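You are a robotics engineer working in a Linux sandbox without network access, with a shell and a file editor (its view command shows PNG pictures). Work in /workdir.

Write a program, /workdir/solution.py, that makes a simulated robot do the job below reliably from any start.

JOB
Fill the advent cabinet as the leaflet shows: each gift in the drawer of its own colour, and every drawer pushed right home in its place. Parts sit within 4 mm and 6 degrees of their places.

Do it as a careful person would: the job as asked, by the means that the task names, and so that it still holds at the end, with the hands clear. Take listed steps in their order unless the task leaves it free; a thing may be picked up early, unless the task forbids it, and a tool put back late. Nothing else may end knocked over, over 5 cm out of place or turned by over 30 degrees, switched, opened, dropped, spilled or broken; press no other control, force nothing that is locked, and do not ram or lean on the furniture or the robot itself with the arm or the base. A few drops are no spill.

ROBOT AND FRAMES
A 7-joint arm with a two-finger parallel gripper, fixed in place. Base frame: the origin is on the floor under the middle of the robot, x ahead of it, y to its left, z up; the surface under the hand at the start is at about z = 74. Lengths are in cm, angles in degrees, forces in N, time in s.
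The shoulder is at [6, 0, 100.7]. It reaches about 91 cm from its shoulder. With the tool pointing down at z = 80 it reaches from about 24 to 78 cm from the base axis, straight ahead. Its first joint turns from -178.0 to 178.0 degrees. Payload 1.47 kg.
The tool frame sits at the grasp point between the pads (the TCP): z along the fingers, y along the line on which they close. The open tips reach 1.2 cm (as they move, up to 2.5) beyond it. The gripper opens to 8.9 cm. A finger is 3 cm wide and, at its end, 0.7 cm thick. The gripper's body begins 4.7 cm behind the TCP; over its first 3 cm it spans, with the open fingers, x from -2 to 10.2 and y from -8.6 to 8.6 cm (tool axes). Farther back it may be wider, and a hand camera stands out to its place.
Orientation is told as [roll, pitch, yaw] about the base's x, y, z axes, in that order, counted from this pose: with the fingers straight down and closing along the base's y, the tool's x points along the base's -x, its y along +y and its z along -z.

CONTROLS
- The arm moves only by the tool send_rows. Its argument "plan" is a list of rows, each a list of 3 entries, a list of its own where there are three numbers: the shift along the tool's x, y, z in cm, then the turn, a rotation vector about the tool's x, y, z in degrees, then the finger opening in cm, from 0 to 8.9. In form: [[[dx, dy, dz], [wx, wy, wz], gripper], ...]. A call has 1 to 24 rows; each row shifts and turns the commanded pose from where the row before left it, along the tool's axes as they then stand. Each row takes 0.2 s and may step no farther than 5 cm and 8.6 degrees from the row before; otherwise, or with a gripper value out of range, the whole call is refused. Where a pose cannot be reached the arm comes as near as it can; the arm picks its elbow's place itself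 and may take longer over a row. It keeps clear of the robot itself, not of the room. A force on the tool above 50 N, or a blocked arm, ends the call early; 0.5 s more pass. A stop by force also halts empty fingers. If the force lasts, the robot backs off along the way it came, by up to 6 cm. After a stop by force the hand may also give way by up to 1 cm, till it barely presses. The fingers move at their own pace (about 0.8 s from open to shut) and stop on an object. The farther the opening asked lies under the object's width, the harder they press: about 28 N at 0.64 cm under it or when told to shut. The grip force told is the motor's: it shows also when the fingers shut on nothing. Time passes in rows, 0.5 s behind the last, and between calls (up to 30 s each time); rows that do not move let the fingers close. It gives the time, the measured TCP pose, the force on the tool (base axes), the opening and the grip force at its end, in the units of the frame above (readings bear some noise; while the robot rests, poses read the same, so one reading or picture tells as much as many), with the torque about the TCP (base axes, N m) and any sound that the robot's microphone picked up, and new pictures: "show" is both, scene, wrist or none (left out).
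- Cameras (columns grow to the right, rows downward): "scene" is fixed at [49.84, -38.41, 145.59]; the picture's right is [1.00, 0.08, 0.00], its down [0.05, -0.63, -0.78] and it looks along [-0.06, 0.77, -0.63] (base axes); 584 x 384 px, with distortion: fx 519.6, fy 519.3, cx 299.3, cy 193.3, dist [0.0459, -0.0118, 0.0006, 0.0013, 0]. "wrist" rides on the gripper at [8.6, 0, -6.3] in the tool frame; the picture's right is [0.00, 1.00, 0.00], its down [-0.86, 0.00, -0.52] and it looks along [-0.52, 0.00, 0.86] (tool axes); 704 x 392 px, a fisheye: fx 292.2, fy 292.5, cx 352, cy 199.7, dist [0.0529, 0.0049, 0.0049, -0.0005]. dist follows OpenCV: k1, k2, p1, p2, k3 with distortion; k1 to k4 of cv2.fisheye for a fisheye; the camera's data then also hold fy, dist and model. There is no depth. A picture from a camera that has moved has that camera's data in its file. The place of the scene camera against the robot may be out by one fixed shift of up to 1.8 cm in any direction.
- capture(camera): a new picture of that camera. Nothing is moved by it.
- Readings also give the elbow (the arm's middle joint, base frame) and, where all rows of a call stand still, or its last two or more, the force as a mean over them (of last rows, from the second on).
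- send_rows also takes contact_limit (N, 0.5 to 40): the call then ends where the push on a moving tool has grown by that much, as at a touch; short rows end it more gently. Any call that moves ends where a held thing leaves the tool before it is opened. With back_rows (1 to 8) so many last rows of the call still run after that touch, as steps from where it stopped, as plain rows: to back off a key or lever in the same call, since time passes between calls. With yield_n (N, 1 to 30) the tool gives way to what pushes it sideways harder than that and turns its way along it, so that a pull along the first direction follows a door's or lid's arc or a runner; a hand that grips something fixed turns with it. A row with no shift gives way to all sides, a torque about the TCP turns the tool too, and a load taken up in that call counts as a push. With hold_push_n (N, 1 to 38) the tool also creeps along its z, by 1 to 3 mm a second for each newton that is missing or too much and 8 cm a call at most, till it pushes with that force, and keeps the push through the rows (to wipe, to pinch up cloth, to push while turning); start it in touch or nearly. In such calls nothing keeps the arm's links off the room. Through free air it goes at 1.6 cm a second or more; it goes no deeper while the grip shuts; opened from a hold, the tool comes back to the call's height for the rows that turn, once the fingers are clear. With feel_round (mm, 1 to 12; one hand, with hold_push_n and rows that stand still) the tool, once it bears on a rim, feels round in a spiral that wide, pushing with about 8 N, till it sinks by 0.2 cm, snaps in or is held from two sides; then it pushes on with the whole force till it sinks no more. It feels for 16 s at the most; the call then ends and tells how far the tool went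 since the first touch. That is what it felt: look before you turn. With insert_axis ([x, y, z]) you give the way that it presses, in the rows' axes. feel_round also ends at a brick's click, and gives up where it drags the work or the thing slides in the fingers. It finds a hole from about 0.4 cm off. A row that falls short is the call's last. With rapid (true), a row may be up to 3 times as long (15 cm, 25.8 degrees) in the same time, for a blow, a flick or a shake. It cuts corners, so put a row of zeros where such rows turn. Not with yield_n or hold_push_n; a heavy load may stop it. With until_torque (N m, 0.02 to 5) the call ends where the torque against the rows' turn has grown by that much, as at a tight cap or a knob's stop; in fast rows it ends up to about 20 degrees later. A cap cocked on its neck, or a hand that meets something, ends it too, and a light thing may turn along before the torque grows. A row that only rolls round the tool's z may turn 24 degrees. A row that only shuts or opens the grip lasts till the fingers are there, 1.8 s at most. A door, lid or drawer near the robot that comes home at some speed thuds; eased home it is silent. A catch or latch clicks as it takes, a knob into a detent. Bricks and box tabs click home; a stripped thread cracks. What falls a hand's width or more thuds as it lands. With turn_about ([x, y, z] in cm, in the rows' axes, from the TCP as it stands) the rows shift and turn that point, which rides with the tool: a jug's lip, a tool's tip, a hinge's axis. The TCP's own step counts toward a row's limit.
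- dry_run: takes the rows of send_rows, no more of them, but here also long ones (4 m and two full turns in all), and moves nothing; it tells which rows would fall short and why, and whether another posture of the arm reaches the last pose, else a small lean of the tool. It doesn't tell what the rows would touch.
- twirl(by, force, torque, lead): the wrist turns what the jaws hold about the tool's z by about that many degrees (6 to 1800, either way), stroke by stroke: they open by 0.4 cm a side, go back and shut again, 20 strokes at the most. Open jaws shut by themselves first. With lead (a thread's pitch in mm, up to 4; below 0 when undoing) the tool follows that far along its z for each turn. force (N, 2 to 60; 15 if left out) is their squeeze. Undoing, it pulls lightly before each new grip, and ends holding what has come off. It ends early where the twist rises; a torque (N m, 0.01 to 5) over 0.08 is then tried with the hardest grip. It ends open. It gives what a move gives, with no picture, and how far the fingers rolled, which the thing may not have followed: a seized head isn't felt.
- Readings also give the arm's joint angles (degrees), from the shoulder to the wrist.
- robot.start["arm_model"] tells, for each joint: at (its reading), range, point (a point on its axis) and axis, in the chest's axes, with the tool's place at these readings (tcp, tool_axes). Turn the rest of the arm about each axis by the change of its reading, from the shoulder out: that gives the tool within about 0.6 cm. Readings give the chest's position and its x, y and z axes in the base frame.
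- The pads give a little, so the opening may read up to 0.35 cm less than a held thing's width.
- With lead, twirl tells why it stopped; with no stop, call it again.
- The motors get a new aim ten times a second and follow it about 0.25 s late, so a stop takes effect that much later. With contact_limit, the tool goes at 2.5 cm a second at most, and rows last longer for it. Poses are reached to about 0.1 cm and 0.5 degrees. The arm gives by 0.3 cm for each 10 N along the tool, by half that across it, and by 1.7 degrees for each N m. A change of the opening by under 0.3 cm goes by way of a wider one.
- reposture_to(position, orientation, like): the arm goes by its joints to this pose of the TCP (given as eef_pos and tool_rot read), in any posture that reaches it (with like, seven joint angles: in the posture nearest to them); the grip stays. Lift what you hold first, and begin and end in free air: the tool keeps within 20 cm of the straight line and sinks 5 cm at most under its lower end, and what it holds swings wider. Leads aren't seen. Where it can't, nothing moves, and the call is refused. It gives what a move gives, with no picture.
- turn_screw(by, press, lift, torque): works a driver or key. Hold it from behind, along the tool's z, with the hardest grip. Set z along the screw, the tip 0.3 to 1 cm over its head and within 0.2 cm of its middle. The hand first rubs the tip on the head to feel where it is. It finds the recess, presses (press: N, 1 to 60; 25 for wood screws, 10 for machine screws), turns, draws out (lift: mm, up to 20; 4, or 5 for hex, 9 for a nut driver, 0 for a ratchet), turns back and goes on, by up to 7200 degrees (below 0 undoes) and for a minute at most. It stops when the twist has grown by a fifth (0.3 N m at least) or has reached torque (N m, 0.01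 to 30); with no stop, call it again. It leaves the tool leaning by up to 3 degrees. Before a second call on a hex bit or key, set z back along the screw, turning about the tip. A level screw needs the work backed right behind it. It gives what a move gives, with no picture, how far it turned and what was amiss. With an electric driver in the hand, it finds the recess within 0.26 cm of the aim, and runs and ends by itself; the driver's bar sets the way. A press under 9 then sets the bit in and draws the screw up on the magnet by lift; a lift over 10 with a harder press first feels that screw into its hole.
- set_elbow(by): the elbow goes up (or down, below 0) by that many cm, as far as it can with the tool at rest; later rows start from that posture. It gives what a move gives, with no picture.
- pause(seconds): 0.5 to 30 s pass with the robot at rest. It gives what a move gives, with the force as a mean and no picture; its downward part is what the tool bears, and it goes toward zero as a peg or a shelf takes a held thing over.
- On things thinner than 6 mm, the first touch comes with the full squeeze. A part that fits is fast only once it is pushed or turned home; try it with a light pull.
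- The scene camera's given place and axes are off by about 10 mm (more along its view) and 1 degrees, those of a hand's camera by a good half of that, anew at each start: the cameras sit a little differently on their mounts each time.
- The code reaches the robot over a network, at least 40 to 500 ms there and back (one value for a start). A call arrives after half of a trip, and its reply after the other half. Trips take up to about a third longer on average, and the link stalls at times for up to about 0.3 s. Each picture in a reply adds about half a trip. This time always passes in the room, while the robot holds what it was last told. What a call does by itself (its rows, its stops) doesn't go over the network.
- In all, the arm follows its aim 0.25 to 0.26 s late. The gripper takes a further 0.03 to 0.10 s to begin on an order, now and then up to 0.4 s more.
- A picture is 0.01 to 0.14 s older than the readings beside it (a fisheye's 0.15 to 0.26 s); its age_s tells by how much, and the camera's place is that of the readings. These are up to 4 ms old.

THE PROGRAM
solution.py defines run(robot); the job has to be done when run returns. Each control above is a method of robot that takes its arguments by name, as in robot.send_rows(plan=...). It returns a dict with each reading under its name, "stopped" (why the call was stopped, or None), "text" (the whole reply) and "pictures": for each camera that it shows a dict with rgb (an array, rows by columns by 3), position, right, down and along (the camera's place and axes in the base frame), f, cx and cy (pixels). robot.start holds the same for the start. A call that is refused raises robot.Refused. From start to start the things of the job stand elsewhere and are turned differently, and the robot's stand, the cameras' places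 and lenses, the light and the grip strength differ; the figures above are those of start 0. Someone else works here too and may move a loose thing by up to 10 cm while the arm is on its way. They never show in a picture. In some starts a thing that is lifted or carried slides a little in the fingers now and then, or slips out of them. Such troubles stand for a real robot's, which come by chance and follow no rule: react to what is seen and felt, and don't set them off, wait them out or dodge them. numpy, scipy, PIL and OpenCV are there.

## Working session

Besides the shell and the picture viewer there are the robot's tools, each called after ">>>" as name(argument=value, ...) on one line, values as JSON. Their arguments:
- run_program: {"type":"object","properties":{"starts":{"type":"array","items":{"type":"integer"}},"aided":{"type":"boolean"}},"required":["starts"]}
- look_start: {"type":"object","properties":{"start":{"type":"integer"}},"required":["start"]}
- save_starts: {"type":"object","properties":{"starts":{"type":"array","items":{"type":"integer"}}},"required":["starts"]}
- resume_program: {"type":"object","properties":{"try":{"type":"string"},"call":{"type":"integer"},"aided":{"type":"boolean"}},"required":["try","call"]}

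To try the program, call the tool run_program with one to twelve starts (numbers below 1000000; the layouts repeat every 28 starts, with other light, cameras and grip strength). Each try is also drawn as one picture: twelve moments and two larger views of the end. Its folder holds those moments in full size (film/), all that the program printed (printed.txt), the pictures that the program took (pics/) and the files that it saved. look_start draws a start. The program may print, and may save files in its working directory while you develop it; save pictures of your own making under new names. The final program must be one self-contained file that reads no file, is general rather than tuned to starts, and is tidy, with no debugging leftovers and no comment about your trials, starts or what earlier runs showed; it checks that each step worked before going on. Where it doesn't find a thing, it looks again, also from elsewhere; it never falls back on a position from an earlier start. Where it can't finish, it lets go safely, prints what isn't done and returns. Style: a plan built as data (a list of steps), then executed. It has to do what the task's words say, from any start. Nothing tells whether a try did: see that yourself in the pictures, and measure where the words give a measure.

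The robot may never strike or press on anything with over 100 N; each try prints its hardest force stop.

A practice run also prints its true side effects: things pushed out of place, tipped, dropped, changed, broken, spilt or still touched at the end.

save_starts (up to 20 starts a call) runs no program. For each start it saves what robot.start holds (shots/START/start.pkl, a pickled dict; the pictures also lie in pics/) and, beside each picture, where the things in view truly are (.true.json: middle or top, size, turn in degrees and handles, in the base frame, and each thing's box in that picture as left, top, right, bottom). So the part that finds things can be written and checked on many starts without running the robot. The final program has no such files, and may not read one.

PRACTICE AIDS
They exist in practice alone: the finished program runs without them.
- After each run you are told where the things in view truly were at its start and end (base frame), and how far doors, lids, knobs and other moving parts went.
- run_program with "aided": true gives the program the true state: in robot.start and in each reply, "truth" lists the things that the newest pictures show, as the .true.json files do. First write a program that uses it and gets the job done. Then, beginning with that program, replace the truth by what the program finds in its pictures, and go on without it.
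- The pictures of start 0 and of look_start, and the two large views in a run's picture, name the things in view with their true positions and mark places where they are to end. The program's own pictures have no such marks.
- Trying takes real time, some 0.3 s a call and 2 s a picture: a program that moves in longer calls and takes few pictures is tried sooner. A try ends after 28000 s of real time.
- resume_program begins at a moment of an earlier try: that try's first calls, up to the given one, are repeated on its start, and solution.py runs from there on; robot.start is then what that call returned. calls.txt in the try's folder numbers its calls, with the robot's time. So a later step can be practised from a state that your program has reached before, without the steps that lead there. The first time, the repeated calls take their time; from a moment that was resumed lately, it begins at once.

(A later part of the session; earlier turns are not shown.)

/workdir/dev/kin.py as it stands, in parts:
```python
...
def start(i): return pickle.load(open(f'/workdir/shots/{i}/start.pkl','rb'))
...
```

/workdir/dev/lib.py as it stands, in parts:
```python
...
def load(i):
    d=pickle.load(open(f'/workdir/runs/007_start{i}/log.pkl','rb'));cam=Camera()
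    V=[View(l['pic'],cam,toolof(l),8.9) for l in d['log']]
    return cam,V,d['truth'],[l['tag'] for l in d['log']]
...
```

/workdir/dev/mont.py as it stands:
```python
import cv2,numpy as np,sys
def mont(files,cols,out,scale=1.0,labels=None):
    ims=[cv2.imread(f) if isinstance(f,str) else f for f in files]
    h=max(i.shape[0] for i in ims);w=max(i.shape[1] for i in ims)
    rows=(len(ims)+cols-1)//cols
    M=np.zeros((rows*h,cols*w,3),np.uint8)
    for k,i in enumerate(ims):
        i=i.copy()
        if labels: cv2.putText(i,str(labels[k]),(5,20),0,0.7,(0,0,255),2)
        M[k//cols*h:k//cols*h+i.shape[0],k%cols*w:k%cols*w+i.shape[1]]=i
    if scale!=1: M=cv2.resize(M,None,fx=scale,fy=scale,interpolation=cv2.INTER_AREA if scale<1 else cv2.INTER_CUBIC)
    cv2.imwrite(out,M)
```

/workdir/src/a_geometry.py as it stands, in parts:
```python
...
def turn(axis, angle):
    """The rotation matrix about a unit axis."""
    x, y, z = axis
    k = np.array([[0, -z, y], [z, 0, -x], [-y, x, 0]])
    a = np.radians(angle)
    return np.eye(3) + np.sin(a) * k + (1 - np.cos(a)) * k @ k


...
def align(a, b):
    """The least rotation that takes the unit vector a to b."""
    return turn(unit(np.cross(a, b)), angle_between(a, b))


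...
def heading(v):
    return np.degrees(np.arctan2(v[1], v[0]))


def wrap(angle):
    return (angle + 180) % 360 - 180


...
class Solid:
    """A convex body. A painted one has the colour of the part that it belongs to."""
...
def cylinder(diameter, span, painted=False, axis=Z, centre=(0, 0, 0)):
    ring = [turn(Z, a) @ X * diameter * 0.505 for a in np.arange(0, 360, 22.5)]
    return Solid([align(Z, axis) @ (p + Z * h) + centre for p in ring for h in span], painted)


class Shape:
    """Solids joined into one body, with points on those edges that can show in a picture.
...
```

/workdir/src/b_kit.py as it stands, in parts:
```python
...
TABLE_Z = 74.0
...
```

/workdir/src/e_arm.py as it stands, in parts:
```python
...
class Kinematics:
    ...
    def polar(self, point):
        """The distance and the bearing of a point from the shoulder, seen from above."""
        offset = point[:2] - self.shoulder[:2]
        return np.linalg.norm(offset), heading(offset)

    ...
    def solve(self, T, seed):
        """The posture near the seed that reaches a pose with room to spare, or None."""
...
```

```bash
cd /workdir && cat src/b_kit.py src/b2_hand.py src/c_vision.py
```

```text
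# ---------------------------------------------------------------- the kit and its surroundings

TABLE_Z = 74.0
BOARD_SIZE = (60.0, 28.0, 0.9)
BOARD_Z = TABLE_Z + BOARD_SIZE[2]

# A drawer's origin is the middle of its box; its knob points along -y.
DRAWER_SIZE = np.array([4.8, 5.6, 3.6])
DRAWER_WALL = 0.3
KNOB_LENGTH, KNOB_DIAMETER, KNOB_Z = 1.8, 1.3, -0.7

# The cabinet's origin is under the middle of its front; y points into the cells.
CELL_PITCH = (5.4, 4.2)
CELL_DEPTH = 5.8
PANEL = 0.3
PLINTH = (23.4, 7.9, 2.5)
GABLE_THICKNESS, GABLE_TOP = 0.5, 17.1
BODY_HALF_WIDTH = 2 * CELL_PITCH[0] + PANEL / 2
BODY_TOP = PLINTH[2] + 2 * CELL_PITCH[1] + PANEL
BODY_DEPTH = CELL_DEPTH + PANEL


def both(half):
    return -half, half


def drawer_shape():
    w, d, h = DRAWER_SIZE / 2
    t = DRAWER_WALL
    return Shape([box((-w, t - w), both(d), both(h), True), box((w - t, w), both(d), both(h), True),
                  box(both(w), (-d, t - d), both(h), True), box(both(w), (d - t, d), (-h, h - 0.2), True),
                  box(both(w), both(d), (-h, t - h), True),
                  cylinder(0.8, (d, d + 0.6), axis=-Y, centre=Z * KNOB_Z),
                  cylinder(KNOB_DIAMETER, (d + 0.6, d + KNOB_LENGTH), axis=-Y, centre=Z * KNOB_Z)], 0.6)


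def cabinet_shape():
    w, top, foot = BODY_HALF_WIDTH, BODY_TOP, PLINTH[2]
    solids = [box(both(PLINTH[0] / 2), (0, PLINTH[1]), (0, foot)),
              box(both(w), (CELL_DEPTH, BODY_DEPTH), (foot, top))]
    solids += [box(np.add(both(PANEL / 2), i * CELL_PITCH[0]), (0, BODY_DEPTH), (foot, top)) for i in range(-2, 3)]
    solids += [box(both(w), (0, BODY_DEPTH), np.add((0, PANEL), foot + i * CELL_PITCH[1])) for i in range(3)]
    outline = [(-w, top), (w, top), (-w, top + 1), (w, top + 1), (0, GABLE_TOP)]
    solids.append(Solid([(x, y, z) for x, z in outline for y in (BODY_DEPTH - GABLE_THICKNESS, BODY_DEPTH)]))
    return Shape(solids, 1.0)


DRAWER = drawer_shape()
CABINET = cabinet_shape()
BOARD = Shape([box(both(BOARD_SIZE[0] / 2), both(BOARD_SIZE[1] / 2), (0, BOARD_SIZE[2]))], 2.0)
REEL = Shape([cylinder(2.6, (0.7, 0.9), True), cylinder(2.2, both(0.7), True), cylinder(2.6, (-0.9, -0.7), True)], 0.4)
POT = Shape([cylinder(2.5, (-0.4, 1.0), True), cylinder(2.4, (-1.0, -0.4))], 0.4)
CUBE = Shape([box(both(1.2), both(1.2), (-0.3, 0.9), True), box(both(1.15), both(1.15), (-0.9, -0.3))], 0.35)
PARCEL = Shape([box(both(1.25), both(1.1), both(0.9), True)], 0.35)

# The leaflet's steps in their order: colour, gift, column from the left, row from the bottom.
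LEAFLET_STEPS = [("red", REEL, 0, 1), ("green", CUBE, 1, 1), ("yellow", POT, 2, 1), ("blue", PARCEL, 3, 1),
                 ("pink", CUBE, 0, 0), ("teal", POT, 1, 0), ("orange", PARCEL, 2, 0), ("purple", REEL, 3, 0)]

# Hue from, hue to and least saturation, after white balance.
PAINTS = {"red": (-3, 11, 0.40), "orange": (11, 29, 0.48), "yellow": (39, 68, 0.52), "green": (80, 135, 0.28),
          "teal": (150, 195, 0.27), "blue": (205, 242, 0.25), "purple": (250, 312, 0.2), "pink": (-35, 1, 0.17)}


@dataclass(eq=False)
class Thing:
    name: str
    shape: Shape
    colour: str = None
    pose: np.ndarray = None

    @property
    def place(self):
        return self.pose[:3, 3]

    def at(self, T):
        return Thing(self.name, self.shape, self.colour, T)


# ---------------------------------------------------------------- the hand's shape

WIDE_OPEN = 8.9
FINGER_HALF_WIDTH = 1.5
CAMERA_PLACE = np.array([8.6, 0, -6.3])
CAMERA_AXIS = np.array([-0.517, 0, 0.856])


def tip_reach(opening):
    """How far the fingertips stand beyond the TCP: they swing on 5.5 cm links."""
    return np.sqrt(5.5 ** 2 - (opening / 2 - 0.9) ** 2) - 3.0


def finger_solids(opening):
    tip, pad, w = tip_reach(opening), opening / 2, FINGER_HALF_WIDTH
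    blade = [(pad, tip), (pad + 0.7, tip), (pad, tip - 4.2), (pad + 1.2, tip - 4.2)]
    joint = [(pad + 0.2, tip - 4.2), (pad + 1.6, tip - 3.8), (pad + 3.4, tip - 5.4), (pad + 3.4, tip - 7), (pad, tip - 7)]
    return [Solid([(x, side * y, z) for x in both(half) for y, z in outline])
            for side in (-1, 1) for outline, half in ((blade, w), (joint, w + 0.3))]


# ---------------------------------------------------------------- pictures

def ramp(value, start, width):
    return np.clip((value - start) / width + 0.5, 0, 1)


def lookup(layer, pixels):
    """A picture layer's values at an array of pixel places; zero outside."""
    flat = pixels.reshape(-1, 2).astype(np.float32)
    rows = -(-len(flat) // 1000)
    grid = np.resize(flat, (rows, min(len(flat), 1000), 2))
    values = cv2.remap(layer, grid, None, cv2.INTER_LINEAR).reshape(-1, *layer.shape[2:])
    return values[:len(flat)].reshape(pixels.shape[:-1] + layer.shape[2:])


class Camera:
    """What is learnt about the hand camera: how it really sits on its mount, and its colour cast."""

    def __init__(self):
        self.error = np.eye(4)
        self.gain = None

    def balance(self, rgb):
        """Take the dark board in the middle of a picture for neutral grey."""
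        middle = rgb[40:270, 100:-100].reshape(-1, 3).astype(float)
        value = middle.max(1)
        dark = middle[(value > 25) & (value < 100) & (middle.min(1) > 0.72 * value)]
        self.gain = dark.mean() / dark.mean(0) if len(dark) > 500 else np.ones(3)


class View:
    """A picture of the hand's fisheye camera, with the hand's pose and opening."""

    def __init__(self, picture, camera, tool, opening):
        self.camera, self.tool, self.opening = camera, tool, opening
        axes = np.array([picture["right"], picture["down"], picture["along"]]).T
        self.given = pose(picture["position"], Rotation.from_matrix(axes).as_matrix())
        self.focal = np.array([picture["f"], picture["fy"]])
        self.centre = np.array([picture["cx"], picture["cy"]])
        self.dist = np.array(picture["dist"])
        if camera.gain is None:
            camera.balance(picture["rgb"])
        self.rgb = (picture["rgb"] * camera.gain / 255).astype(np.float32)
        self.hsv = cv2.cvtColor(cv2.GaussianBlur(self.rgb, (0, 0), 0.7), cv2.COLOR_RGB2HSV)
        self.paints = {}
        self.clear = self.unobstructed()

    @property
    def pose(self):
        return self.given @ self.camera.error

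    def project(self, points):
        T = self.pose
        local = (points - T[:3, 3]) @ T[:3, :3]
        off = np.hypot(local[..., 0], local[..., 1]) + 1e-9
        angle = np.arctan2(off, local[..., 2])
        bent = angle * (1 + np.polyval([*self.dist[::-1], 0], np.minimum(angle, 1.6) ** 2))
        return local[..., :2] * (bent / off)[..., None] * self.focal + self.centre

    def unobstructed(self):
        """The mask of the lens's circle without the fingers."""
        mask = np.zeros(self.rgb.shape[:2], np.uint8)
        cv2.circle(mask, tuple(self.centre.astype(int).tolist()), int(self.focal[0] * 1.15), 1, -1)
        for solid in finger_solids(self.opening):
            outline = self.project(apply(self.tool, np.vstack([solid.corners, solid.edges(1.0)[:, 0]])))
            cv2.fillConvexPoly(mask, cv2.convexHull(outline.astype(np.int32)), 0)
        return cv2.erode(mask, np.ones((7, 7)), borderValue=0).astype(np.float32)

    def paint(self, colour):
        """How well each pixel has this colour, from 0 to 1."""
        if colour not in self.paints:
            low, high, least = PAINTS[colour]
            hue, saturation, value = cv2.split(self.hsv)
            off = np.abs(wrap(hue - (low + high) / 2))
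            self.paints[colour] = (ramp(-off, (low - high) / 2, 4) * ramp(saturation, least, 0.1)
                                   * ramp(saturation * value, 0.05, 0.04))
        return self.paints[colour]


# ---------------------------------------------------------------- fitting shapes to edges

def hidden(origin, points, things):
    """Which points are behind one of the things."""
    behind = np.zeros(len(points), bool)
    if len(points):
        middle = points.mean(0)
        spread = np.linalg.norm(points - middle, axis=1).max()
        for other in things:
            reach = np.clip((other.place - origin) @ unit(middle - origin), 0, np.linalg.norm(middle - origin))
            if np.linalg.norm(origin + unit(middle - origin) * reach - other.place) < other.shape.radius + spread:
                back = inverse(other.pose)
                behind |= other.shape.entries(apply(back, origin), apply(back, points)).min(0) < 0.995
    return behind


def visible_edges(thing, view, others, painted):
    """The edge points that a view should show: place, direction, a one pixel step outward, and if recessed.

    Of a coloured part, and of a recess, only the outline counts.
    """
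    shape, eye = thing.shape, view.pose[:3, 3]
    origin = apply(inverse(thing.pose), eye)
    point, along, first, second = shape.edges.transpose(1, 0, 2)
    ray = point - origin
    facing = ((ray * first).sum(1) < 0).astype(int) + ((ray * second).sum(1) < 0)
    across = unit(np.cross(ray, along))
    across *= np.sign((across * (first + second)).sum(1) + 1e-9)[:, None]
    keep = np.flatnonzero(np.where(shape.painted | shape.edge_recessed, facing == 1, facing > 0)
                          & (shape.edge_painted == painted) & (np.abs((unit(ray) * along).sum(1)) < 0.97))
    keep = keep[shape.entries(origin, (point + 0.02 * (first + second))[keep]).min(0) > 0.997]
    if shape.painted:
        alike = [s.painted == painted for s in shape.solids]
        keep = keep[np.isinf(shape.entries(origin, (point + 0.04 * across)[keep])[alike].min(0))]
    point = apply(thing.pose, point)
    if len(keep):
        keep = keep[lookup(view.clear, view.project(point[keep])) > 0.9]
        keep = keep[~hidden(eye, point[keep], others)]
    step = across * np.linalg.norm(ray, axis=1, keepdims=True) / view.focal[0]
    R = thing.pose[:3, :3]
    return point[keep], along[keep] @ R.T, step[keep] @ R.T, shape.edge_recessed[keep]


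def find_edges(thing, view, others, reach, painted):
    """Search across the expected edges. Gives the points, their steps, the offsets found and their weights."""
    point, along, step, recessed = visible_edges(thing, view, others, painted)
    if not len(point):
        return point, step, np.zeros(0), np.zeros(0)
    pixel = view.project(point)
    across = view.project(point + step) - pixel
    beside = 1.5 * unit(view.project(point + 0.05 * along) - pixel)
    offsets = np.arange(-reach - 2.5, reach + 2.6, 0.5)
    lines = pixel[:, None] + across[:, None] * offsets[:, None]
    lines = np.array([lines + k * beside[:, None] for k in (-1, 0, 1)])
    rgb = lookup(view.rgb, lines).mean(0)
    slope = np.linalg.norm(rgb[:, 2:] - rgb[:, :-2], axis=2)
    before, here, after = slope[:, 3:-5], slope[:, 4:-4], slope[:, 5:-3]
    grey = rgb.mean(2)
    weight = (here >= before) * (here > after) * np.clip(here / (grey[:, 5:-5] + 0.15) / 0.08 - 0.15, 0, 1)
    weight[recessed] *= (grey[:, 4:-6] > grey[:, 6:-4])[recessed]
    if painted:
        strength = lookup(view.paint(thing.colour), lines).mean(0) * np.ptp(rgb, axis=2)
        inside, outside = strength[:, :-10], strength[:, 10:]
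        weight = weight * np.clip((inside - outside) / (inside + outside + 0.02), 0, 1) ** 2
    offsets = offsets[5:-5]
    rows = np.arange(len(point))
    best = (weight * here ** 0.3 * np.exp(-(offsets / reach) ** 2)).argmax(1)
    a, b, c = before[rows, best], here[rows, best], after[rows, best]
    found = offsets[best] + np.clip(0.25 * (c - a) / (2 * b - a - c + 1e-9), -0.5, 0.5)
    return point, step, found, weight[rows, best]


ANY_WAY = np.eye(6)
FLAT = ANY_WAY[:, [0, 1, 5]]


def moved(T, twist):
    """The pose shifted by twist[:3] and turned about its origin by twist[3:] (radians)."""
    return pose(T[:3, 3] + twist[:3], from_rotvec(np.degrees(twist[3:])) @ T[:3, :3])


def fit(things, views, others, reaches, freedoms=None, camera=None):
    """Move things till their edges lie on those in the views; with a camera, correct its mount too.

    A thing's freedom is a matrix whose columns are the twists that it may make.
    """
    freedoms = freedoms or [ANY_WAY] * len(things)
    starts = np.cumsum([0] + [f.shape[1] for f in freedoms])
    size = starts[-1] + (6 if camera else 0)
    damping = [np.diag(f.T @ np.diag([1, 1, 1, 10, 10, 10]) @ f) for f in freedoms]
    damping = np.diag(np.concatenate(damping + ([[3, 3, 3, 1e4, 1e4, 1e4]] if camera else [])))
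    for reach in reaches:
        blocks, offsets, weights = [], [], []
        for (i, thing), view in itertools.product(enumerate(things), views):
            rest = [t for t in (*things, *others) if t.name != thing.name]
            point, step, found, weight = find_edges(thing, view, rest, reach, thing.shape.painted)
            pull = step / (step ** 2).sum(1, keepdims=True)
            block = np.zeros((len(point), size))
            block[:, starts[i]:starts[i + 1]] = np.hstack([pull, np.cross(point - thing.place, pull)]) @ freedoms[i]
            if camera:
                R, eye = view.pose[:3, :3], view.pose[:3, 3]
                block[:, -6:] = -np.hstack([pull @ R, np.cross(point - eye, pull) @ R])
            blocks.append(block)
            offsets.append(found)
            weights.append(weight)
        A, b, weight = np.vstack(blocks), np.concatenate(offsets), np.concatenate(weights)
        change = np.zeros(size)
        for scale in np.maximum(0.7, reach * np.array([1, 0.5, 0.25, 0.25])):
            w = weight / (1 + ((A @ change - b) / scale) ** 2)
            change = np.linalg.solve(A.T @ (A * w[:, None]) + damping, A.T @ (w * b))
        for i, thing in enumerate(things):
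            thing.pose = moved(thing.pose, freedoms[i] @ change[starts[i]:starts[i + 1]])
        if camera:
            camera.error = camera.error @ moved(np.eye(4), change[-6:])


def edge_support(thing, views, others, painted=None, tolerance=1.2):
    """The share of a thing's expected edges that the views show in their place."""
    painted = thing.shape.painted if painted is None else painted
    rest = [t for t in others if t.name != thing.name]
    shown = []
    for view in views:
        _, _, found, weight = find_edges(thing, view, rest, 2.5, painted)
        shown.append(np.sqrt(weight) * np.exp(-0.5 * (found / tolerance) ** 2))
    shown = np.concatenate(shown)
    return shown.sum() / (len(shown) + 5)
```

```bash
cd /workdir && cat src/e_arm.py dev/lib.py dev/dims.py dev/t1.py
```

```text
# ---------------------------------------------------------------- the arm

REST_AXES = np.diag([-1.0, 1.0, -1.0])


def hand(towards, pitch=0.0):
    """Tool axes with the camera on the side of this heading, and the fingers tipped that way by pitch."""
    return turn(Z, towards) @ turn(Y, -pitch) @ np.diag([1.0, -1.0, -1.0])


class Kinematics:
    """The arm's model. Postures are planned with the elbow upright (third joint at zero)."""

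    PLANNED = [0, 1, 3, 4, 5, 6]

    def __init__(self, start):
        model, chest = start["arm_model"], np.array(start["chest position"])
        self.zero = np.array(model["at"])
        self.points, self.axes = np.array(model["point"]) + chest, unit(np.array(model["axis"]))
        self.tool = pose(np.array(model["tcp"]) + chest, np.array(model["tool_axes"]).T)
        self.shoulder = self.points[0]
        self.low, self.high = (np.array(model["range"]) + [10, -10]).T
        self.low[3], self.high[3], self.low[4], self.high[4] = 31, 161, -125, 125

    def forward(self, joints):
        """The tool's pose, and a point on each joint's axis with its direction."""
        R, t = np.eye(3), np.zeros(3)
        points, axes = np.empty((7, 3)), np.empty((7, 3))
        for i in range(7):
            points[i], axes[i] = R @ self.points[i] + t, R @ self.axes[i]
            R = R @ turn(self.axes[i], joints[i] - self.zero[i])
            t = points[i] - R @ self.points[i]
        return pose(t, R) @ self.tool, points, axes

    def polar(self, point):
        """The distance and the bearing of a point from the shoulder, seen from above."""
        offset = point[:2] - self.shoulder[:2]
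        return np.linalg.norm(offset), heading(offset)

    def cartesian(self, radius, bearing, z):
        return turn(Z, bearing) @ X * radius + [*self.shoulder[:2], z]

    def solve(self, T, seed):
        """The posture near the seed that reaches a pose with room to spare, or None."""
        joints = np.array(seed, float)
        joints[2] = 0
        for _ in range(25):
            now, points, axes = self.forward(joints)
            turn_left = 0.5 * np.cross(now[:3, :3].T, T[:3, :3].T).sum(0)
            error = np.r_[(T[:3, 3] - now[:3, 3]) / 30, turn_left]
            if np.abs(error).max() < 1e-3:
                fits = (joints >= self.low).all() and (joints <= self.high).all() and apart(now, T)[1] < 1
                return joints if fits else None
            J = np.vstack([np.cross(axes, now[:3, 3] - points).T / 30, axes.T])[:, self.PLANNED]
            step = J.T @ np.linalg.solve(J @ J.T + 1e-4 * np.eye(6), error)
            joints[self.PLANNED] += np.degrees(step) * min(1, 0.6 / np.abs(step).max())
        return None

    def posture(self, T):
        """A posture for a pose, with the wrist bent clearly one way or the other; or None."""
        wrist = apply(T, (0, 0, -24.7))
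        if np.linalg.norm(wrist - self.shoulder) > 73:
            return None
        radius, bearing = self.polar(wrist)
        shoulder, elbow = np.interp(radius, [20, 50, 72], [-30, 20, 65]), np.interp(radius, [20, 50, 72], [155, 105, 45])
        bend = turn(Y, shoulder + elbow).T @ turn(Z, bearing).T @ T[:3, :3]
        options = []
        for sign in (1, -1):
            roll = heading(sign * bend[:2, 2])
            flex = sign * angle_between(bend[:, 2], Z)
            spin = heading((turn(Y, flex).T @ turn(Z, roll).T @ bend @ -X))
            if abs(roll) < 140:
                options.append(self.solve(T, [bearing, shoulder, 0, elbow, roll, flex, spin]))
        options = [q for q in options if q is not None and abs(q[5]) > 8]
        return min(options, key=lambda q: abs(q[4]), default=None)

    def track(self, poses, joints):
        """The postures along a way, or None if the arm would have to jump or to straighten its wrist."""
        postures = []
        for T in poses:
            following = self.solve(T, joints)
            if following is None or np.abs(following - joints).max() > 35 or following[5] * np.sign(joints[5]) < 6:
                return None
            joints = following
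            postures.append(joints)
        return postures


def line(A, B, step=2.0, step_angle=8.0):
    """Poses on the straight way from A (left out) to B."""
    distance, angle = apart(A, B)
    n = int(max(distance / step, angle / step_angle)) + 1
    w = rotvec(A[:3, :3].T @ B[:3, :3])
    return [pose(A[:3, 3] + (B[:3, 3] - A[:3, 3]) * k / n, A[:3, :3] @ from_rotvec(w * k / n))
            for k in range(1, n + 1)]


class Arm:
    """Sends moves to the robot and keeps its last readings."""

    def __init__(self, robot):
        self.robot, self.reading = robot, robot.start
        self.grip = WIDE_OPEN

    @property
    def tool(self):
        turned = Rotation.from_euler("xyz", self.reading["tool_rot"], degrees=True).as_matrix()
        return pose(self.reading["eef_pos"], turned @ REST_AXES)

    @property
    def joints(self):
        return np.array(self.reading["joint angles"], float)

    @property
    def opening(self):
        return self.reading["opening"]

    def send(self, rows, **options):
        """Gives True if all rows ran."""
        for first in range(0, len(rows), 24):
            self.reading = self.robot.send_rows(plan=rows[first:first + 24], **options)
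            if self.reading["stopped"] or any(key.startswith("out of reach") for key in self.reading):
                return False
        return True

    def rest(self, rows=1, **options):
        return self.send([[[0, 0, 0], [0, 0, 0], self.grip]] * rows, **options)

        self.grip = float(np.clip(opening, 0, WIDE_OPEN))
        self.rest(2)

    def follow(self, poses, pace=4.0, **options):
        """Go through the poses, at most pace cm in a row."""
        rows, now = [], self.tool
        for target in poses:
            for T in line(now, target, pace, 8.4):
                step = inverse(now) @ T
                rows.append([step[:3, 3].tolist(), rotvec(step[:3, :3]).tolist(), self.grip])
                now = T
        return self.send(rows, **options)

    def settle(self, T):
        """Take out what is left of the error at a pose."""
        for _ in range(3):
            distance, angle = apart(self.tool, T)
            if distance < 0.04 and angle < 0.3:
                break
            self.follow([T], 0.5)

    def swing(self, T, joints):
        """Go to a pose by the joints. Gives True if the arm got there."""
        angles = Rotation.from_matrix(T[:3, :3] @ REST_AXES).as_euler("xyz", degrees=True)
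        try:
            self.reading = self.robot.reposture_to(position=T[:3, 3].tolist(), orientation=angles.tolist(),
                                                   like=[float(q) for q in joints])
        except self.robot.Refused:
            return False
        return not self.reading["stopped"]


import glob,pickle,sys,time
exec(''.join(open(f).read() for f in sorted(glob.glob('/workdir/src/*.py'),key=lambda f:f.replace('_','!'))))
from mont import mont
R0=np.diag([-1.,1.,-1.])
def toolof(r): return pose(r['eef_pos'],Rotation.from_euler('xyz',r['tool_rot'],degrees=True).as_matrix()@R0)
SS=[0,1,3,4,5,6,7,8,9,10,11,12]
def load(i):
    d=pickle.load(open(f'/workdir/runs/007_start{i}/log.pkl','rb'));cam=Camera()
    V=[View(l['pic'],cam,toolof(l),8.9) for l in d['log']]
    return cam,V,d['truth'],[l['tag'] for l in d['log']]
def load2(run='005'):
    L=pickle.load(open(f'/workdir/runs/{run}_start2/log.pkl','rb'));cam=Camera()
    return cam,[View(l['pictures']['wrist'],cam,toolof(l),l['opening']) for l in L],{t['name']:t for l in L for t in l['truth']}
def true_thing(t):
    n=t['name'];R=turn(Z,t['yaw']);c=np.array(t['centre'])
    if 'drawer' in n: return Thing(n,DRAWER,n.split()[0],pose(c+R@Y*KNOB_LENGTH/2,R))
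    if n=='advent cabinet': return Thing(n,CABINET,None,pose(c+R@[0,-3.95,-8.55],R))
    if 'board' in n: return Thing(n,BOARD,None,pose([c[0],c[1],74],R))
    for k,s in dict(reel=REEL,pot=POT,cube=CUBE,parcel=PARCEL).items():
        if k in n: return Thing(n,s,n.split()[0],pose(c,R))
def overlay(view,things,centre=None,r=None,sc=2,others=(),pts=None):
    im=np.clip(view.rgb[:,:,::-1]*255,0,255).astype(np.uint8);im[(view.clear<0.5)]//=2
    x0=y0=0
    if centre is not None:
        u=view.project(np.array(centre,float));rx,ry=r if isinstance(r,tuple) else (r,r);x0,y0=int(u[0]-rx),int(u[1]-ry)
        im=cv2.warpAffine(im,np.array([[1.,0,-x0],[0,1,-y0]]),(2*rx,2*ry))
    im=cv2.resize(im,None,fx=sc,fy=sc,interpolation=cv2.INTER_CUBIC)
    def dot(P,col):
        for u in view.project(P): cv2.circle(im,(int((u[0]-x0+.5)*sc),int((u[1]-y0+.5)*sc)),1,col,-1)
    for t in things:
        for painted in (True,False):
            if (t.shape.edge_painted==painted).any(): dot(visible_edges(t,view,[o for o in others if o.name!=t.name],painted)[0],(255,255,255) if painted else (255,0,0))
    if pts is not None: dot(pts,(0,0,255))
    return im
np.set_printoptions(precision=2,suppress=True,linewidth=160)
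from lib import *
from scipy.spatial import cKDTree
def mk_cab(p):
    px,pz,panel,pl,f0,depth,pd,pw,gt,ge,gtop,y0,side,topt=p
    w=2*px-panel/2+side;top=f0+2*pz-panel+topt
    S=[box(both(pw/2),(y0,y0+pd),(0,pl)),box(both(w),(depth-0.4,depth),(pl,top))]
    S+=[box(np.add(both(panel/2),i*px),(0,depth),(pl,top)) for i in (-1,0,1)]
    S+=[box((w-side,w),(0,depth),(pl,top)),box((-w,side-w),(0,depth),(pl,top))]
    S+=[box(both(w),(0,depth),z) for z in ((pl-1e-2,f0),(f0+pz-panel,f0+pz),(top-topt,top))]
    o=[(-w,top),(w,top),(-w,ge),(w,ge),(0,gtop)]
    S.append(Solid([(x,y,z) for x,z in o for y in (depth-gt,depth)]));return Shape(S,1.03,box(both(w-side/2),(-.05,1),(f0-.1,top-topt/2)))
def mk_dr(p):
    w,d,h=np.array(p[:3])/2;t=.3;cx,cy,low,cz=p[3:7]
    side=lambda s:Solid([(s*x,y,z) for x,y in [(w-t,-d),(w,-d),(w,d-cy),(w-cx,d),(w-t,d)] for z in (-h,h)],True)
    return Shape([side(1),side(-1),box(both(w),(-d,t-d),both(h),True),box(both(w-cx),(d-t,d),(-h,h-low),True),box(both(w-t),both(d),(-h,t-h),True)]+DRAWER.solids[-2:],0.61)
def mk_bd(p): return Shape([box(both(p[0]/2),both(p[1]/2),(0,.9))],2.03)
MK=dict(cab=mk_cab,dr=mk_dr,bd=mk_bd)
P=dict(cab=np.array([5.33,4.25,0.3,2.75,3.05,6.2,7.9,23.4,.5,12.7,17.1,-0.05,.35,.35]),dr=np.array([4.8,5.6,3.6,.15,.3,.25,0]),bd=np.array([60.,28.]))
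import os
if os.path.exists('P.pkl'):P=pickle.load(open('P.pkl','rb'))
def scene(cam,V,T,board):
    th=[]
    for n,t in T.items():
        if t['tilt']==0 and ('drawer' in n or n=='advent cabinet'):
            x=true_thing(t);x.kind='dr' if 'drawer' in n else 'cab';x.p0=x.pose.copy()
            x.pose[2,3]=74.9 if x.kind=='cab' else (76.7 if t['centre'][2]>76.3 else 75.8);th.append(x)
    if board is not None: b=Thing('board',BOARD,None,pose(board[:2]+[74],turn(Z,board[2])));b.kind='bd';b.p0=b.pose.copy();th.append(b)
    return cam,V,th
if __name__=='__main__':
  cam,V,T=load2();cam.error=pickle.load(open('cal2.pkl','rb'))
  SC=[scene(cam,[V[i] for i in [0,1,2,3,4,5,6,11,12,13,14,16,17,18,19]],T,[33.6,43.5,-45])]
  for i in (0,4,9,12): SC.append(scene(*load(i)[:3],None))
  for cam,V,th in SC:
    D=[t for t in th if t.kind=='dr'];fit(D,V[:8],[t for t in th if t.kind=='cab'],[12,8,5,3],[FLAT]*len(D),cam)
    for v in V:v.clear=v.unobstructed()
  off={};n=0
  for k in P:off[k]=n;n+=len(P[k])
  for reach in eval(sys.argv[1]):
    sh={k:MK[k](P[k]) for k in P};dP={}
    for k in P:
        d=[]
        for j in range(len(P[k])):
            q=P[k].copy();q[j]+=1e-3;e=MK[k](q).edges[:,0];dd,ix=cKDTree(e).query(sh[k].edges[:,0]);d.append((e[ix]-sh[k].edges[:,0])/1e-3*(dd<0.01)[:,None])
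        dP[k]=(cKDTree(sh[k].edges[:,0]),np.array(d))
    rows=[];N=n;idx=[]
    for cam,V,th in SC: idx.append(N);N+=6+3*len(th)
    A=[];b=[];W=[]
    for (cam,V,th),i0 in zip(SC,idx):
        for t in th:t.shape=sh[t.kind]
        for i,t in enumerate(th):
            for v in V:
                pt,st,f,w=find_edges(t,v,[o for o in th if o is not t],reach,t.shape.painted)
                if not len(pt):continue
                pull=st/(st**2).sum(1,keepdims=True);B=np.zeros((len(pt),N));R,eye=v.pose[:3,:3],v.pose[:3,3]
                B[:,i0:i0+6]=-np.hstack([pull@R,np.cross(pt-eye,pull)@R]);B[:,i0+6+3*i:i0+9+3*i]=np.hstack([pull,np.cross(pt-t.place,pull)])@FLAT
                ix=dP[t.kind][0].query(apply(inverse(t.pose),pt))[1];B[:,off[t.kind]:off[t.kind]+len(P[t.kind])]=np.einsum('jnk,nk->nj',dP[t.kind][1][:,ix],pull@t.pose[:3,:3])
                A.append(B);b.append(f);W.append(w)
    A=np.vstack(A);b=np.concatenate(b);W=np.concatenate(W);c=np.zeros(N)
    for s in np.maximum(.5,reach*np.array([1,.5,.25,.25])):
        w=W/(1+((A@c-b)/s)**2);c=np.linalg.solve(A.T@(A*w[:,None])+np.eye(N)*50,A.T@(w*b))
    for k in P:P[k]=P[k]+c[off[k]:off[k]+len(P[k])]
    for (cam,V,th),i0 in zip(SC,idx):
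        cam.error=cam.error@moved(np.eye(4),c[i0:i0+6])
        for i,t in enumerate(th):t.pose=moved(t.pose,FLAT@c[i0+6+3*i:i0+9+3*i])
    print(reach,np.median(np.abs(b[W>.3])).round(2),P['cab'],P['dr'],P['bd'])
  for cam,V,th in SC:
    d=np.array([t.place-t.p0[:3,3] for t in th if t.kind=='dr']);print('cam',cam.error[:3,3],rotvec(cam.error[:3,:3]),'dr',d.mean(0),d.std(0),'cab',[((inverse(t.p0)@t.pose)[:2,3],rotvec((inverse(t.p0)@t.pose)[:3,:3])[2].round(2)) for t in th if t.kind!='dr'])
  pickle.dump(P,open('P.pkl','wb'));cam,V,th=SC[0];pickle.dump(cam.error,open('cal2.pkl','wb'))
  cab=[t for t in th if t.kind=='cab'][0];cab.shape=mk_cab(P['cab'])
  mont([overlay(V[6],[cab],apply(cab.pose,[0,1,10]),(170,125),2.8),overlay(V[14],[cab],apply(cab.pose,[0,-1,2]),(170,125),2.8)],2,'t.png')
from lib import *
st=pickle.load(open('../shots/0/start.pkl','rb'));k=Kinematics(st)
print(k.forward(np.zeros(7))[2])
rng=np.random.default_rng(0);ok=0;n=0;t0=time.time()
for i in range(400):
    q=np.array([rng.uniform(-20,100),rng.uniform(-20,70),0,rng.uniform(40,155),rng.uniform(-90,90),rng.uniform(-50,100),rng.uniform(-160,160)])
    T=k.forward(q)[0]
    if T[2,2]>-0.5 or abs(q[5])<10 or T[2,3]<74 or T[2,3]>115:continue
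    s=k.posture(T);n+=1;ok+=s is not None
    if s is None:print(q)
print(ok,n,(time.time()-t0)/n)
```

```bash
cd /workdir && cat solution.py; cat dev/base.py dev/mont.py; python -c "
import pickle,numpy as np
np.set_printoptions(precision=3,suppress=True)
print(pickle.load(open('dev/P.pkl','rb')))
st=pickle.load(open('shots/2/start.pkl','rb'));print(st.keys());print(st['arm_model'])
"; ls runs runs/006_start2 | head -50
```

```text
import numpy as np, cv2, pickle, json
from scipy.spatial.transform import Rotation as Rot
R0=np.diag([-1.,1.,-1.])
def rot_of(rpy): return Rot.from_euler('xyz',rpy,degrees=True).as_matrix()@R0
def rpy_of(R): return Rot.from_matrix(R@R0).as_euler('xyz',degrees=True)
def unproject(pic,uv):
    uv=np.asarray(uv,float).reshape(-1,1,2)
    K=np.array([[pic['f'],0,pic['cx']],[0,pic['fy'],pic['cy']],[0,0,1.]])
    if pic['model']=='fisheye': n=cv2.fisheye.undistortPoints(uv,K,np.array(pic['dist'],float))
    else: n=cv2.undistortPoints(uv,K,np.array(pic['dist'],float))
    n=n.reshape(-1,2)
    d=n[:,:1]*np.array(pic['right'])+n[:,1:]*np.array(pic['down'])+np.array(pic['along'])
    return d/np.linalg.norm(d,axis=1,keepdims=True)
def onz(pic,uv,z):
    d=unproject(pic,uv);p=np.array(pic['position']);return p+d*((z-p[2])/d[:,2])[:,None]
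def project(pic,P):
    P=np.asarray(P,float).reshape(-1,3)-np.array(pic['position'])
    c=P@np.array([pic['right'],pic['down'],pic['along']]).T
    k=pic['dist']
    if pic['model']=='fisheye':
        r=np.hypot(c[:,0],c[:,1])+1e-12;t=np.arctan2(r,c[:,2]);t2=t*t
        s=t*(1+t2*(k[0]+t2*(k[1]+t2*(k[2]+t2*k[3]))))/r
        x,y=c[:,0]*s,c[:,1]*s
    else:
        a,b=c[:,0]/c[:,2],c[:,1]/c[:,2];r2=a*a+b*b;s=1+r2*(k[0]+r2*(k[1]+r2*k[4]))
        x=a*s+2*k[2]*a*b+k[3]*(r2+2*a*a);y=b*s+k[2]*(r2+2*b*b)+2*k[3]*a*b
    return np.stack([x*pic['f']+pic['cx'],y*pic['fy']+pic['cy']],1)
class Arm:
    def __init__(s,robot):
        s.r=robot;s.last=robot.start;s.g=8.9;s.log=[]
    @property
    def p(s): return np.array(s.last['eef_pos'],float)
    @property
    def R(s): return rot_of(s.last['tool_rot'])
    def rows(s,p0,R0_,p,R,g,step=4.5,turn=8.):
        rv=Rot.from_matrix(R0_.T@R).as_rotvec()
        n=max(1,int(np.ceil(max(np.linalg.norm(p-p0)/step,np.degrees(np.linalg.norm(rv))/turn))))
        out=[];Rc=R0_
        for i in range(n):
            out.append([(Rc.T@(p-p0)/n).tolist(),np.degrees(rv/n).tolist(),float(g)])
            Rc=Rc@Rot.from_rotvec(rv/n).as_matrix()
        return out
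    def go(s,p,R=None,g=None,show='none',step=4.5,turn=8.,**kw):
        if g is not None:s.g=g
        if R is None:R=s.R
        rows=s.rows(s.p,s.R,np.array(p,float),R,s.g,step,turn)
        while rows:
            s.last=s.r.send_rows(plan=rows[:24],show=show if len(rows)<=24 else 'none',**kw);rows=rows[24:]
            if s.last['stopped']: print('STOP',s.last['stopped']);break
        if show!='none': s.log.append(s.last)
        return s.last
    def save(s,name='log.pkl'): pickle.dump(s.log,open(name,'wb'))
def Rz(a): return Rot.from_euler('z',a,degrees=True).as_matrix()
def Ry(a): return Rot.from_euler('y',a,degrees=True).as_matrix()
def Rx(a): return Rot.from_euler('x',a,degrees=True).as_matrix()
def tool(yaw,lean=0): return Rz(yaw)@Ry(-lean)@R0
CAM=np.array([8.6,0,-6.3])
def hand(h,pitch=0): return Rz(h)@Ry(-pitch)@Rz(180)@R0
AL=np.array([-0.5169,0,0.8561])
def view(a,target,dist,h,pitch,**kw):
    R=hand(h,pitch);p=np.array(target)-R@(CAM+AL*dist)
    a.go(p,R,**kw)
    if 'out of reach, approached as far as the arm can' in a.last: print('short',a.last['out of reach, approached as far as the arm can'])
    a.last=a.r.send_rows(plan=[[[0,0,0],[0,0,0],a.g]],show='wrist');a.log.append(a.last)
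    print(np.round(p,1),'err',np.round(a.p-p,2),np.round(Rot.from_matrix(a.R@R.T).as_rotvec(degrees=True),1),a.last['joint angles'],a.last['t'])
def rodr(a,t):
    K=np.array([[0,-a[2],a[1]],[a[2],0,-a[0]],[-a[1],a[0],0]]);return np.eye(3)+np.sin(t)*K+(1-np.cos(t))*K@K
class Kin:
    def __init__(s,st):
        m=st['arm_model'];s.q0=np.array(m['at']);s.rng=np.array(m['range']);c=np.array(st['chest position'])
        s.pt=np.array(m['point'])+c;s.ax=np.array(m['axis']);s.ax/=np.linalg.norm(s.ax,axis=1)[:,None]
        s.p=np.array(m['tcp'])+c;s.R=np.array(m['tool_axes']).T
    def fk(s,q):
        R=np.eye(3);t=np.zeros(3);A=[];P=[]
        for i in range(7):
            A.append(R@s.ax[i]);P.append(R@s.pt[i]+t)
            r=rodr(s.ax[i],np.radians(q[i]-s.q0[i]));t=t+R@(s.pt[i]-r@s.pt[i]);R=R@r
        return R@s.p+t,R@s.R,np.array(A),np.array(P)
    def ik(s,p,R,q,it=60,w=np.ones(7)):
        q=np.array(q,float)
        for k in range(it):
            pp,RR,A,P=s.fk(q)
            e=np.r_[(p-pp)/30,Rot.from_matrix(R@RR.T).as_rotvec()]
            if np.abs(e).max()<1e-4:break
            J=np.r_[np.cross(A,pp-P).T/30,A.T]*w
            d=w*(J.T@np.linalg.solve(J@J.T+1e-3*np.eye(6),e))
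            d*=min(1,0.4/np.abs(d).max())
            q=np.clip(q+np.degrees(d),s.rng[:,0],s.rng[:,1])
        return q,np.abs(e).max()*30
def nominal(k,p,R):
    b=np.degrees(np.arctan2(p[1],p[0]-6));h=np.degrees(np.arctan2(R[1,0],R[0,0]))
    q=[b,20,0,100,0,60,(b-h+180)%360-180]
    return k.ik(np.array(p,float),R,q,w=np.array([1,1,.2,1,1,1,1]))
def run(robot):
    a=Arm(robot);k=Kin(robot.start);tr={};log=[]
    def rep(p,R):
        q,e=nominal(k,p,R)
        if e>0.05: return False
        try: a.last=robot.reposture_to(position=list(map(float,p)),orientation=rpy_of(R).tolist(),like=q.tolist());return True
        except robot.Refused as x: print('refused',x,p)
    def pic(tag):
        a.last=robot.send_rows(plan=[[[0,0,0],[0,0,0],8.9]],show='wrist')
        for t in a.last['truth']: tr[t['name']]=t
        log.append(dict(tag=tag,pic=a.last['pictures']['wrist'],eef_pos=a.last['eef_pos'],tool_rot=a.last['tool_rot'],truth=a.last['truth']))
    for t in robot.start['truth']: tr[t['name']]=t
    for b,r,z,dh,pitch in [(40,46,113,0,40),(0,50,113,0,31),(25,78,115,0,25),(65,78,115,0,25),(92,52,113,0,31),(65,48,112,-80,42)]:
        R=hand(b+dh,pitch);c=np.array([6+r*np.cos(np.radians(b)),r*np.sin(np.radians(b)),z])
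        if rep(c-R@CAM,R): pic('survey')
    odd=sorted([t for t in tr.values() if t['size'][0]<6],key=lambda t:-t['tilt'])[:3]
    C=np.array(tr['advent cabinet']['centre'])
    for t in odd:
        c=np.array(t['centre']);b=np.degrees(np.arctan2(c[1],c[0]-6));n=0
        for dh,pitch in [(0,31),(70,5),(-70,5),(0,50),(0,5),(0,65)]:
            R=hand(b+dh,pitch);p=c-R@(CAM+AL*19)
            hi=p.copy();hi[2]=100
            if np.linalg.norm((p-C)[:2])<21: p=c-R@(CAM+AL*32);hi=p.copy();hi[2]=100;p[2]=max(p[2],96)
            if nominal(k,p,R)[1]>0.05 or nominal(k,p,R)[0][3]>150 or n>=2 or not rep(hi,R): continue
            a.go(p,R);pic(t['name']);a.go(hi,R);n+=1
    pickle.dump(dict(log=log,truth=tr,scene=robot.start['pictures']['scene']),open('log.pkl','wb'))
import numpy as np, cv2, pickle, json
from scipy.spatial.transform import Rotation as Rot
R0=np.diag([-1.,1.,-1.])
def rot_of(rpy): return Rot.from_euler('xyz',rpy,degrees=True).as_matrix()@R0
def rpy_of(R): return Rot.from_matrix(R@R0).as_euler('xyz',degrees=True)
def unproject(pic,uv):
    uv=np.asarray(uv,float).reshape(-1,1,2)
    K=np.array([[pic['f'],0,pic['cx']],[0,pic['fy'],pic['cy']],[0,0,1.]])
    if pic['model']=='fisheye': n=cv2.fisheye.undistortPoints(uv,K,np.array(pic['dist'],float))
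    else: n=cv2.undistortPoints(uv,K,np.array(pic['dist'],float))
    n=n.reshape(-1,2)
    d=n[:,:1]*np.array(pic['right'])+n[:,1:]*np.array(pic['down'])+np.array(pic['along'])
    return d/np.linalg.norm(d,axis=1,keepdims=True)
def onz(pic,uv,z):
    d=unproject(pic,uv);p=np.array(pic['position']);return p+d*((z-p[2])/d[:,2])[:,None]
def project(pic,P):
    P=np.asarray(P,float).reshape(-1,3)-np.array(pic['position'])
    c=P@np.array([pic['right'],pic['down'],pic['along']]).T
    k=pic['dist']
    if pic['model']=='fisheye':
        r=np.hypot(c[:,0],c[:,1])+1e-12;t=np.arctan2(r,c[:,2]);t2=t*t
        s=t*(1+t2*(k[0]+t2*(k[1]+t2*(k[2]+t2*k[3]))))/r
        x,y=c[:,0]*s,c[:,1]*s
    else:
        a,b=c[:,0]/c[:,2],c[:,1]/c[:,2];r2=a*a+b*b;s=1+r2*(k[0]+r2*(k[1]+r2*k[4]))
        x=a*s+2*k[2]*a*b+k[3]*(r2+2*a*a);y=b*s+k[2]*(r2+2*b*b)+2*k[3]*a*b
    return np.stack([x*pic['f']+pic['cx'],y*pic['fy']+pic['cy']],1)
class Arm:
    def __init__(s,robot):
        s.r=robot;s.last=robot.start;s.g=8.9;s.log=[]
    @property
    def p(s): return np.array(s.last['eef_pos'],float)
    @property
    def R(s): return rot_of(s.last['tool_rot'])
    def rows(s,p0,R0_,p,R,g,step=4.5,turn=8.):
        rv=Rot.from_matrix(R0_.T@R).as_rotvec()
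        n=max(1,int(np.ceil(max(np.linalg.norm(p-p0)/step,np.degrees(np.linalg.norm(rv))/turn))))
        out=[];Rc=R0_
        for i in range(n):
            out.append([(Rc.T@(p-p0)/n).tolist(),np.degrees(rv/n).tolist(),float(g)])
            Rc=Rc@Rot.from_rotvec(rv/n).as_matrix()
        return out
    def go(s,p,R=None,g=None,show='none',step=4.5,turn=8.,**kw):
        if g is not None:s.g=g
        if R is None:R=s.R
        rows=s.rows(s.p,s.R,np.array(p,float),R,s.g,step,turn)
        while rows:
            s.last=s.r.send_rows(plan=rows[:24],show=show if len(rows)<=24 else 'none',**kw);rows=rows[24:]
            if s.last['stopped']: print('STOP',s.last['stopped']);break
        if show!='none': s.log.append(s.last)
        return s.last
    def save(s,name='log.pkl'): pickle.dump(s.log,open(name,'wb'))
def Rz(a): return Rot.from_euler('z',a,degrees=True).as_matrix()
def Ry(a): return Rot.from_euler('y',a,degrees=True).as_matrix()
def Rx(a): return Rot.from_euler('x',a,degrees=True).as_matrix()
def tool(yaw,lean=0): return Rz(yaw)@Ry(-lean)@R0
CAM=np.array([8.6,0,-6.3])
def hand(h,pitch=0): return Rz(h)@Ry(-pitch)@Rz(180)@R0
AL=np.array([-0.5169,0,0.8561])
def view(a,target,dist,h,pitch,**kw):
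    R=hand(h,pitch);p=np.array(target)-R@(CAM+AL*dist)
    a.go(p,R,**kw)
    if 'out of reach, approached as far as the arm can' in a.last: print('short',a.last['out of reach, approached as far as the arm can'])
    a.last=a.r.send_rows(plan=[[[0,0,0],[0,0,0],a.g]],show='wrist');a.log.append(a.last)
    print(np.round(p,1),'err',np.round(a.p-p,2),np.round(Rot.from_matrix(a.R@R.T).as_rotvec(degrees=True),1),a.last['joint angles'],a.last['t'])
import cv2,numpy as np,sys
def mont(files,cols,out,scale=1.0,labels=None):
    ims=[cv2.imread(f) if isinstance(f,str) else f for f in files]
    h=max(i.shape[0] for i in ims);w=max(i.shape[1] for i in ims)
    rows=(len(ims)+cols-1)//cols
    M=np.zeros((rows*h,cols*w,3),np.uint8)
    for k,i in enumerate(ims):
        i=i.copy()
        if labels: cv2.putText(i,str(labels[k]),(5,20),0,0.7,(0,0,255),2)
        M[k//cols*h:k//cols*h+i.shape[0],k%cols*w:k%cols*w+i.shape[1]]=i
    if scale!=1: M=cv2.resize(M,None,fx=scale,fy=scale,interpolation=cv2.INTER_AREA if scale<1 else cv2.INTER_CUBIC)
    cv2.imwrite(out,M)
{'cab': array([ 5.341,  4.253,  0.273,  2.964,  3.482,  6.094,  7.793, 23.374,
        0.397, 12.65 , 17.084, -0.149,  0.371,  0.118]), 'dr': array([4.805, 5.563, 3.563, 0.11 , 0.406, 0.259, 0.   ]), 'bd': array([60.993, 29.786])}
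dict_keys(['stopped', 'text', 't', 'eef_pos', 'tool_rot', 'wrist_force', 'ft_torque', 'opening', 'grasp_force', 'joint angles', 'elbow', 'chest position', 'chest axes', 'pictures', 'arm_model'])
{'at': [42.17, -10.73, -7.16, 105.6, -1.34, 85.06, -144.75], 'range': [[-175.0, 175.0], [-116.0, 118.0], [-175.0, 175.0], [-3.0, 181.0], [-175.0, 175.0], [-95.0, 178.0], [-175.0, 175.0]], 'point': [[6.0, 0.0, 0.0], [6.0, 0.0, 0.0], [1.96, -3.66, 28.79], [6.19, -0.71, 29.76], [34.7, 19.22, 34.52], [34.7, 19.22, 34.52], [40.91, 23.6, 24.82]], 'axis': [[0.0, 0.0, 1.0], [-0.6714, 0.7411, 0.0], [-0.138, -0.125, 0.9825], [-0.5753, 0.8176, 0.0232], [0.8136, 0.575, -0.0863], [-0.5771, 0.8166, 0.0], [-0.0001, 0.0, -1.0]], 'slides': [False, False, False, False, False, False, False], 'tcp': [40.91, 23.6, 9.84], 'tool_axes': [[-1.0, 0.0, 0.0001], [0.0, 1.0, 0.0], [-0.0001, 0.0, -1.0]]}
runs:
002_start1
004_start2
005_start2
006_start2
007_start0
007_start1
007_start10
007_start11
007_start12
007_start3
007_start4
007_start5
007_start6
007_start7
007_start8
007_start9

runs/006_start2:
calls.txt
film
film.png
log.pkl
pics
printed.txt
solution.py
```

View /workdir/shots/2/pics/000_scene.png

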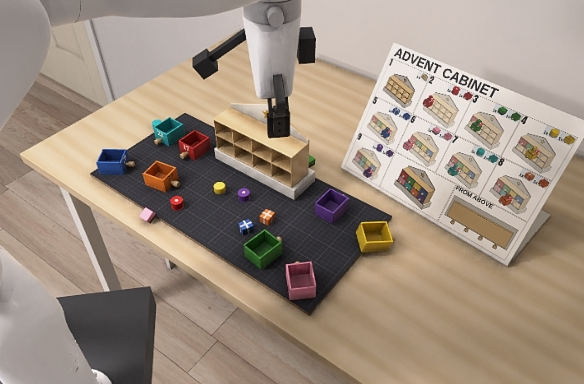

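```bash
cd /workdir && python - <<'E'
import re
s=open('src/b_kit.py').read()
a=s.index('TABLE_Z');b=s.index('DRAWER = drawer_shape()')
new='''TABLE_Z = 74.0
BOARD_SIZE = (61.0, 29.8, 0.9)
BOARD_Z = TABLE_Z + BOARD_SIZE[2]

# A drawer's origin is the middle of its box; its knob points along -y.
DRAWER_SIZE = np.array([4.8, 5.6, 3.6])
DRAWER_WALL = 0.3
KNOB_LENGTH, KNOB_DIAMETER, KNOB_Z = 1.8, 1.3, -0.7

# The cabinet's origin is under the middle of its front; y points into the cells.
CELL_PITCH = (5.34, 4.25)
PANEL, OUTER_PANEL = 0.3, 0.4
PLINTH = (23.4, 7.9, 3.0)
PLINTH_LIP = 0.15
LOW_FLOOR = PLINTH[2] + OUTER_PANEL
BODY_HALF_WIDTH = 2 * CELL_PITCH[0] - PANEL / 2 + OUTER_PANEL
BODY_TOP, BODY_DEPTH = 11.9, 6.1
GABLE_THICKNESS, EAVES, GABLE_TOP = 0.4, 12.65, 17.1


def both(half):
    return -half, half


def drawer_shape():
    w, d, h = DRAWER_SIZE / 2
    t = DRAWER_WALL
    wall = [(w - t, -d), (w, -d), (w, d - 0.4), (w - 0.11, d), (w - t, d)]
    sides = [Solid([(side * x, y, z) for x, y in wall for z in both(h)], True) for side in (-1, 1)]
    return Shape(sides + [box(both(w), (-d, t - d), both(h), True),
                          box(both(w - 0.11), (d - t, d), (-h, h - 0.25), True),
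                          box(both(w - t), both(d), (-h, t - h), True),
                          cylinder(0.8, (d, d + 0.6), axis=-Y, centre=Z * KNOB_Z),
                          cylinder(KNOB_DIAMETER, (d + 0.6, d + KNOB_LENGTH), axis=-Y, centre=Z * KNOB_Z)], 0.61)


def cabinet_shape():
    w, deep, high = BODY_HALF_WIDTH, (0, BODY_DEPTH), (PLINTH[2], BODY_TOP)
    shelf = LOW_FLOOR + CELL_PITCH[1]
    uprights = [(-w, OUTER_PANEL - w), (w - OUTER_PANEL, w)] + [np.add(both(PANEL / 2), i * CELL_PITCH[0])
                                                                for i in (-1, 0, 1)]
    shelves = [(PLINTH[2] - 0.01, LOW_FLOOR), (shelf - PANEL, shelf), (BODY_TOP - PANEL, BODY_TOP)]
    gable = [(-w, BODY_TOP), (w, BODY_TOP), (-w, EAVES), (w, EAVES), (0, GABLE_TOP)]
    solids = [box(both(PLINTH[0] / 2), (-PLINTH_LIP, PLINTH[1] - PLINTH_LIP), (0, PLINTH[2])),
              box(both(w), (BODY_DEPTH - OUTER_PANEL, BODY_DEPTH), high),
              Solid([(x, y, z) for x, z in gable for y in (BODY_DEPTH - GABLE_THICKNESS, BODY_DEPTH)])]
    solids += [box(x, deep, high) for x in uprights] + [box(both(w), deep, z) for z in shelves]
    return Shape(solids, 1.03, box(both(w - 0.2), (-0.05, 1), (LOW_FLOOR - 0.1, BODY_TOP - 0.15)))


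'''
open('src/b_kit.py','w').write(s[:a]+new+s[b:])
s=open('src/e_arm.py').read()
a=s.index('        radius, bearing = self.polar(wrist)');b=s.index('    def track')
new='''        radius, bearing = self.polar(wrist)
        shoulder, elbow = np.interp(radius, [20, 50, 72], [-30, 20, 65]), np.interp(radius, [20, 50, 72], [155, 105, 45])
        spin = wrap(bearing - heading(turn(Z, 0) @ align(T[:3, 2], -Z) @ T[:3, 0]))
        for flex, roll in ((70, 0), (-35, 0), (40, 60), (40, -60)):
            joints = self.solve(T, [bearing, shoulder, 0, elbow, roll, flex, wrap(spin - roll / 2)])
            if joints is not None and abs(joints[5]) > 8:
                return joints
        return None

'''.replace('turn(Z, 0) @ ','')
open('src/e_arm.py','w').write(s[:a]+new+s[b:])
E
cat > dev/build.py <<'E'
import glob,sys
s=''.join(open(f).read() for f in sorted(glob.glob('/workdir/src/*.py'),key=lambda f:f.replace('_','!')))
for f in sys.argv[1:]: s+='\n'+open(f).read()
open('/workdir/solution.py','w').write(s.rstrip('\n')+'\n')
E
mkdir -p exp; cd dev; python t1.py; python -c "
from base import *
import json
for t in json.load(open('../shots/2/pics/000_scene.true.json')): print(t)" 2>&1 | cut -c1-220
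```

```text
[[ 0.  0.  1.]
 [-0.  1.  0.]
 [-0. -0.  1.]
 [-0.  1.  0.]
 [ 0. -0.  1.]
 [-0.  1.  0.]
 [ 0. -0.  1.]]
[  23.48   17.57    0.    102.26  -69.73   11.04 -159.9 ]
86 87 0.008674857260166913
time_s
things
```

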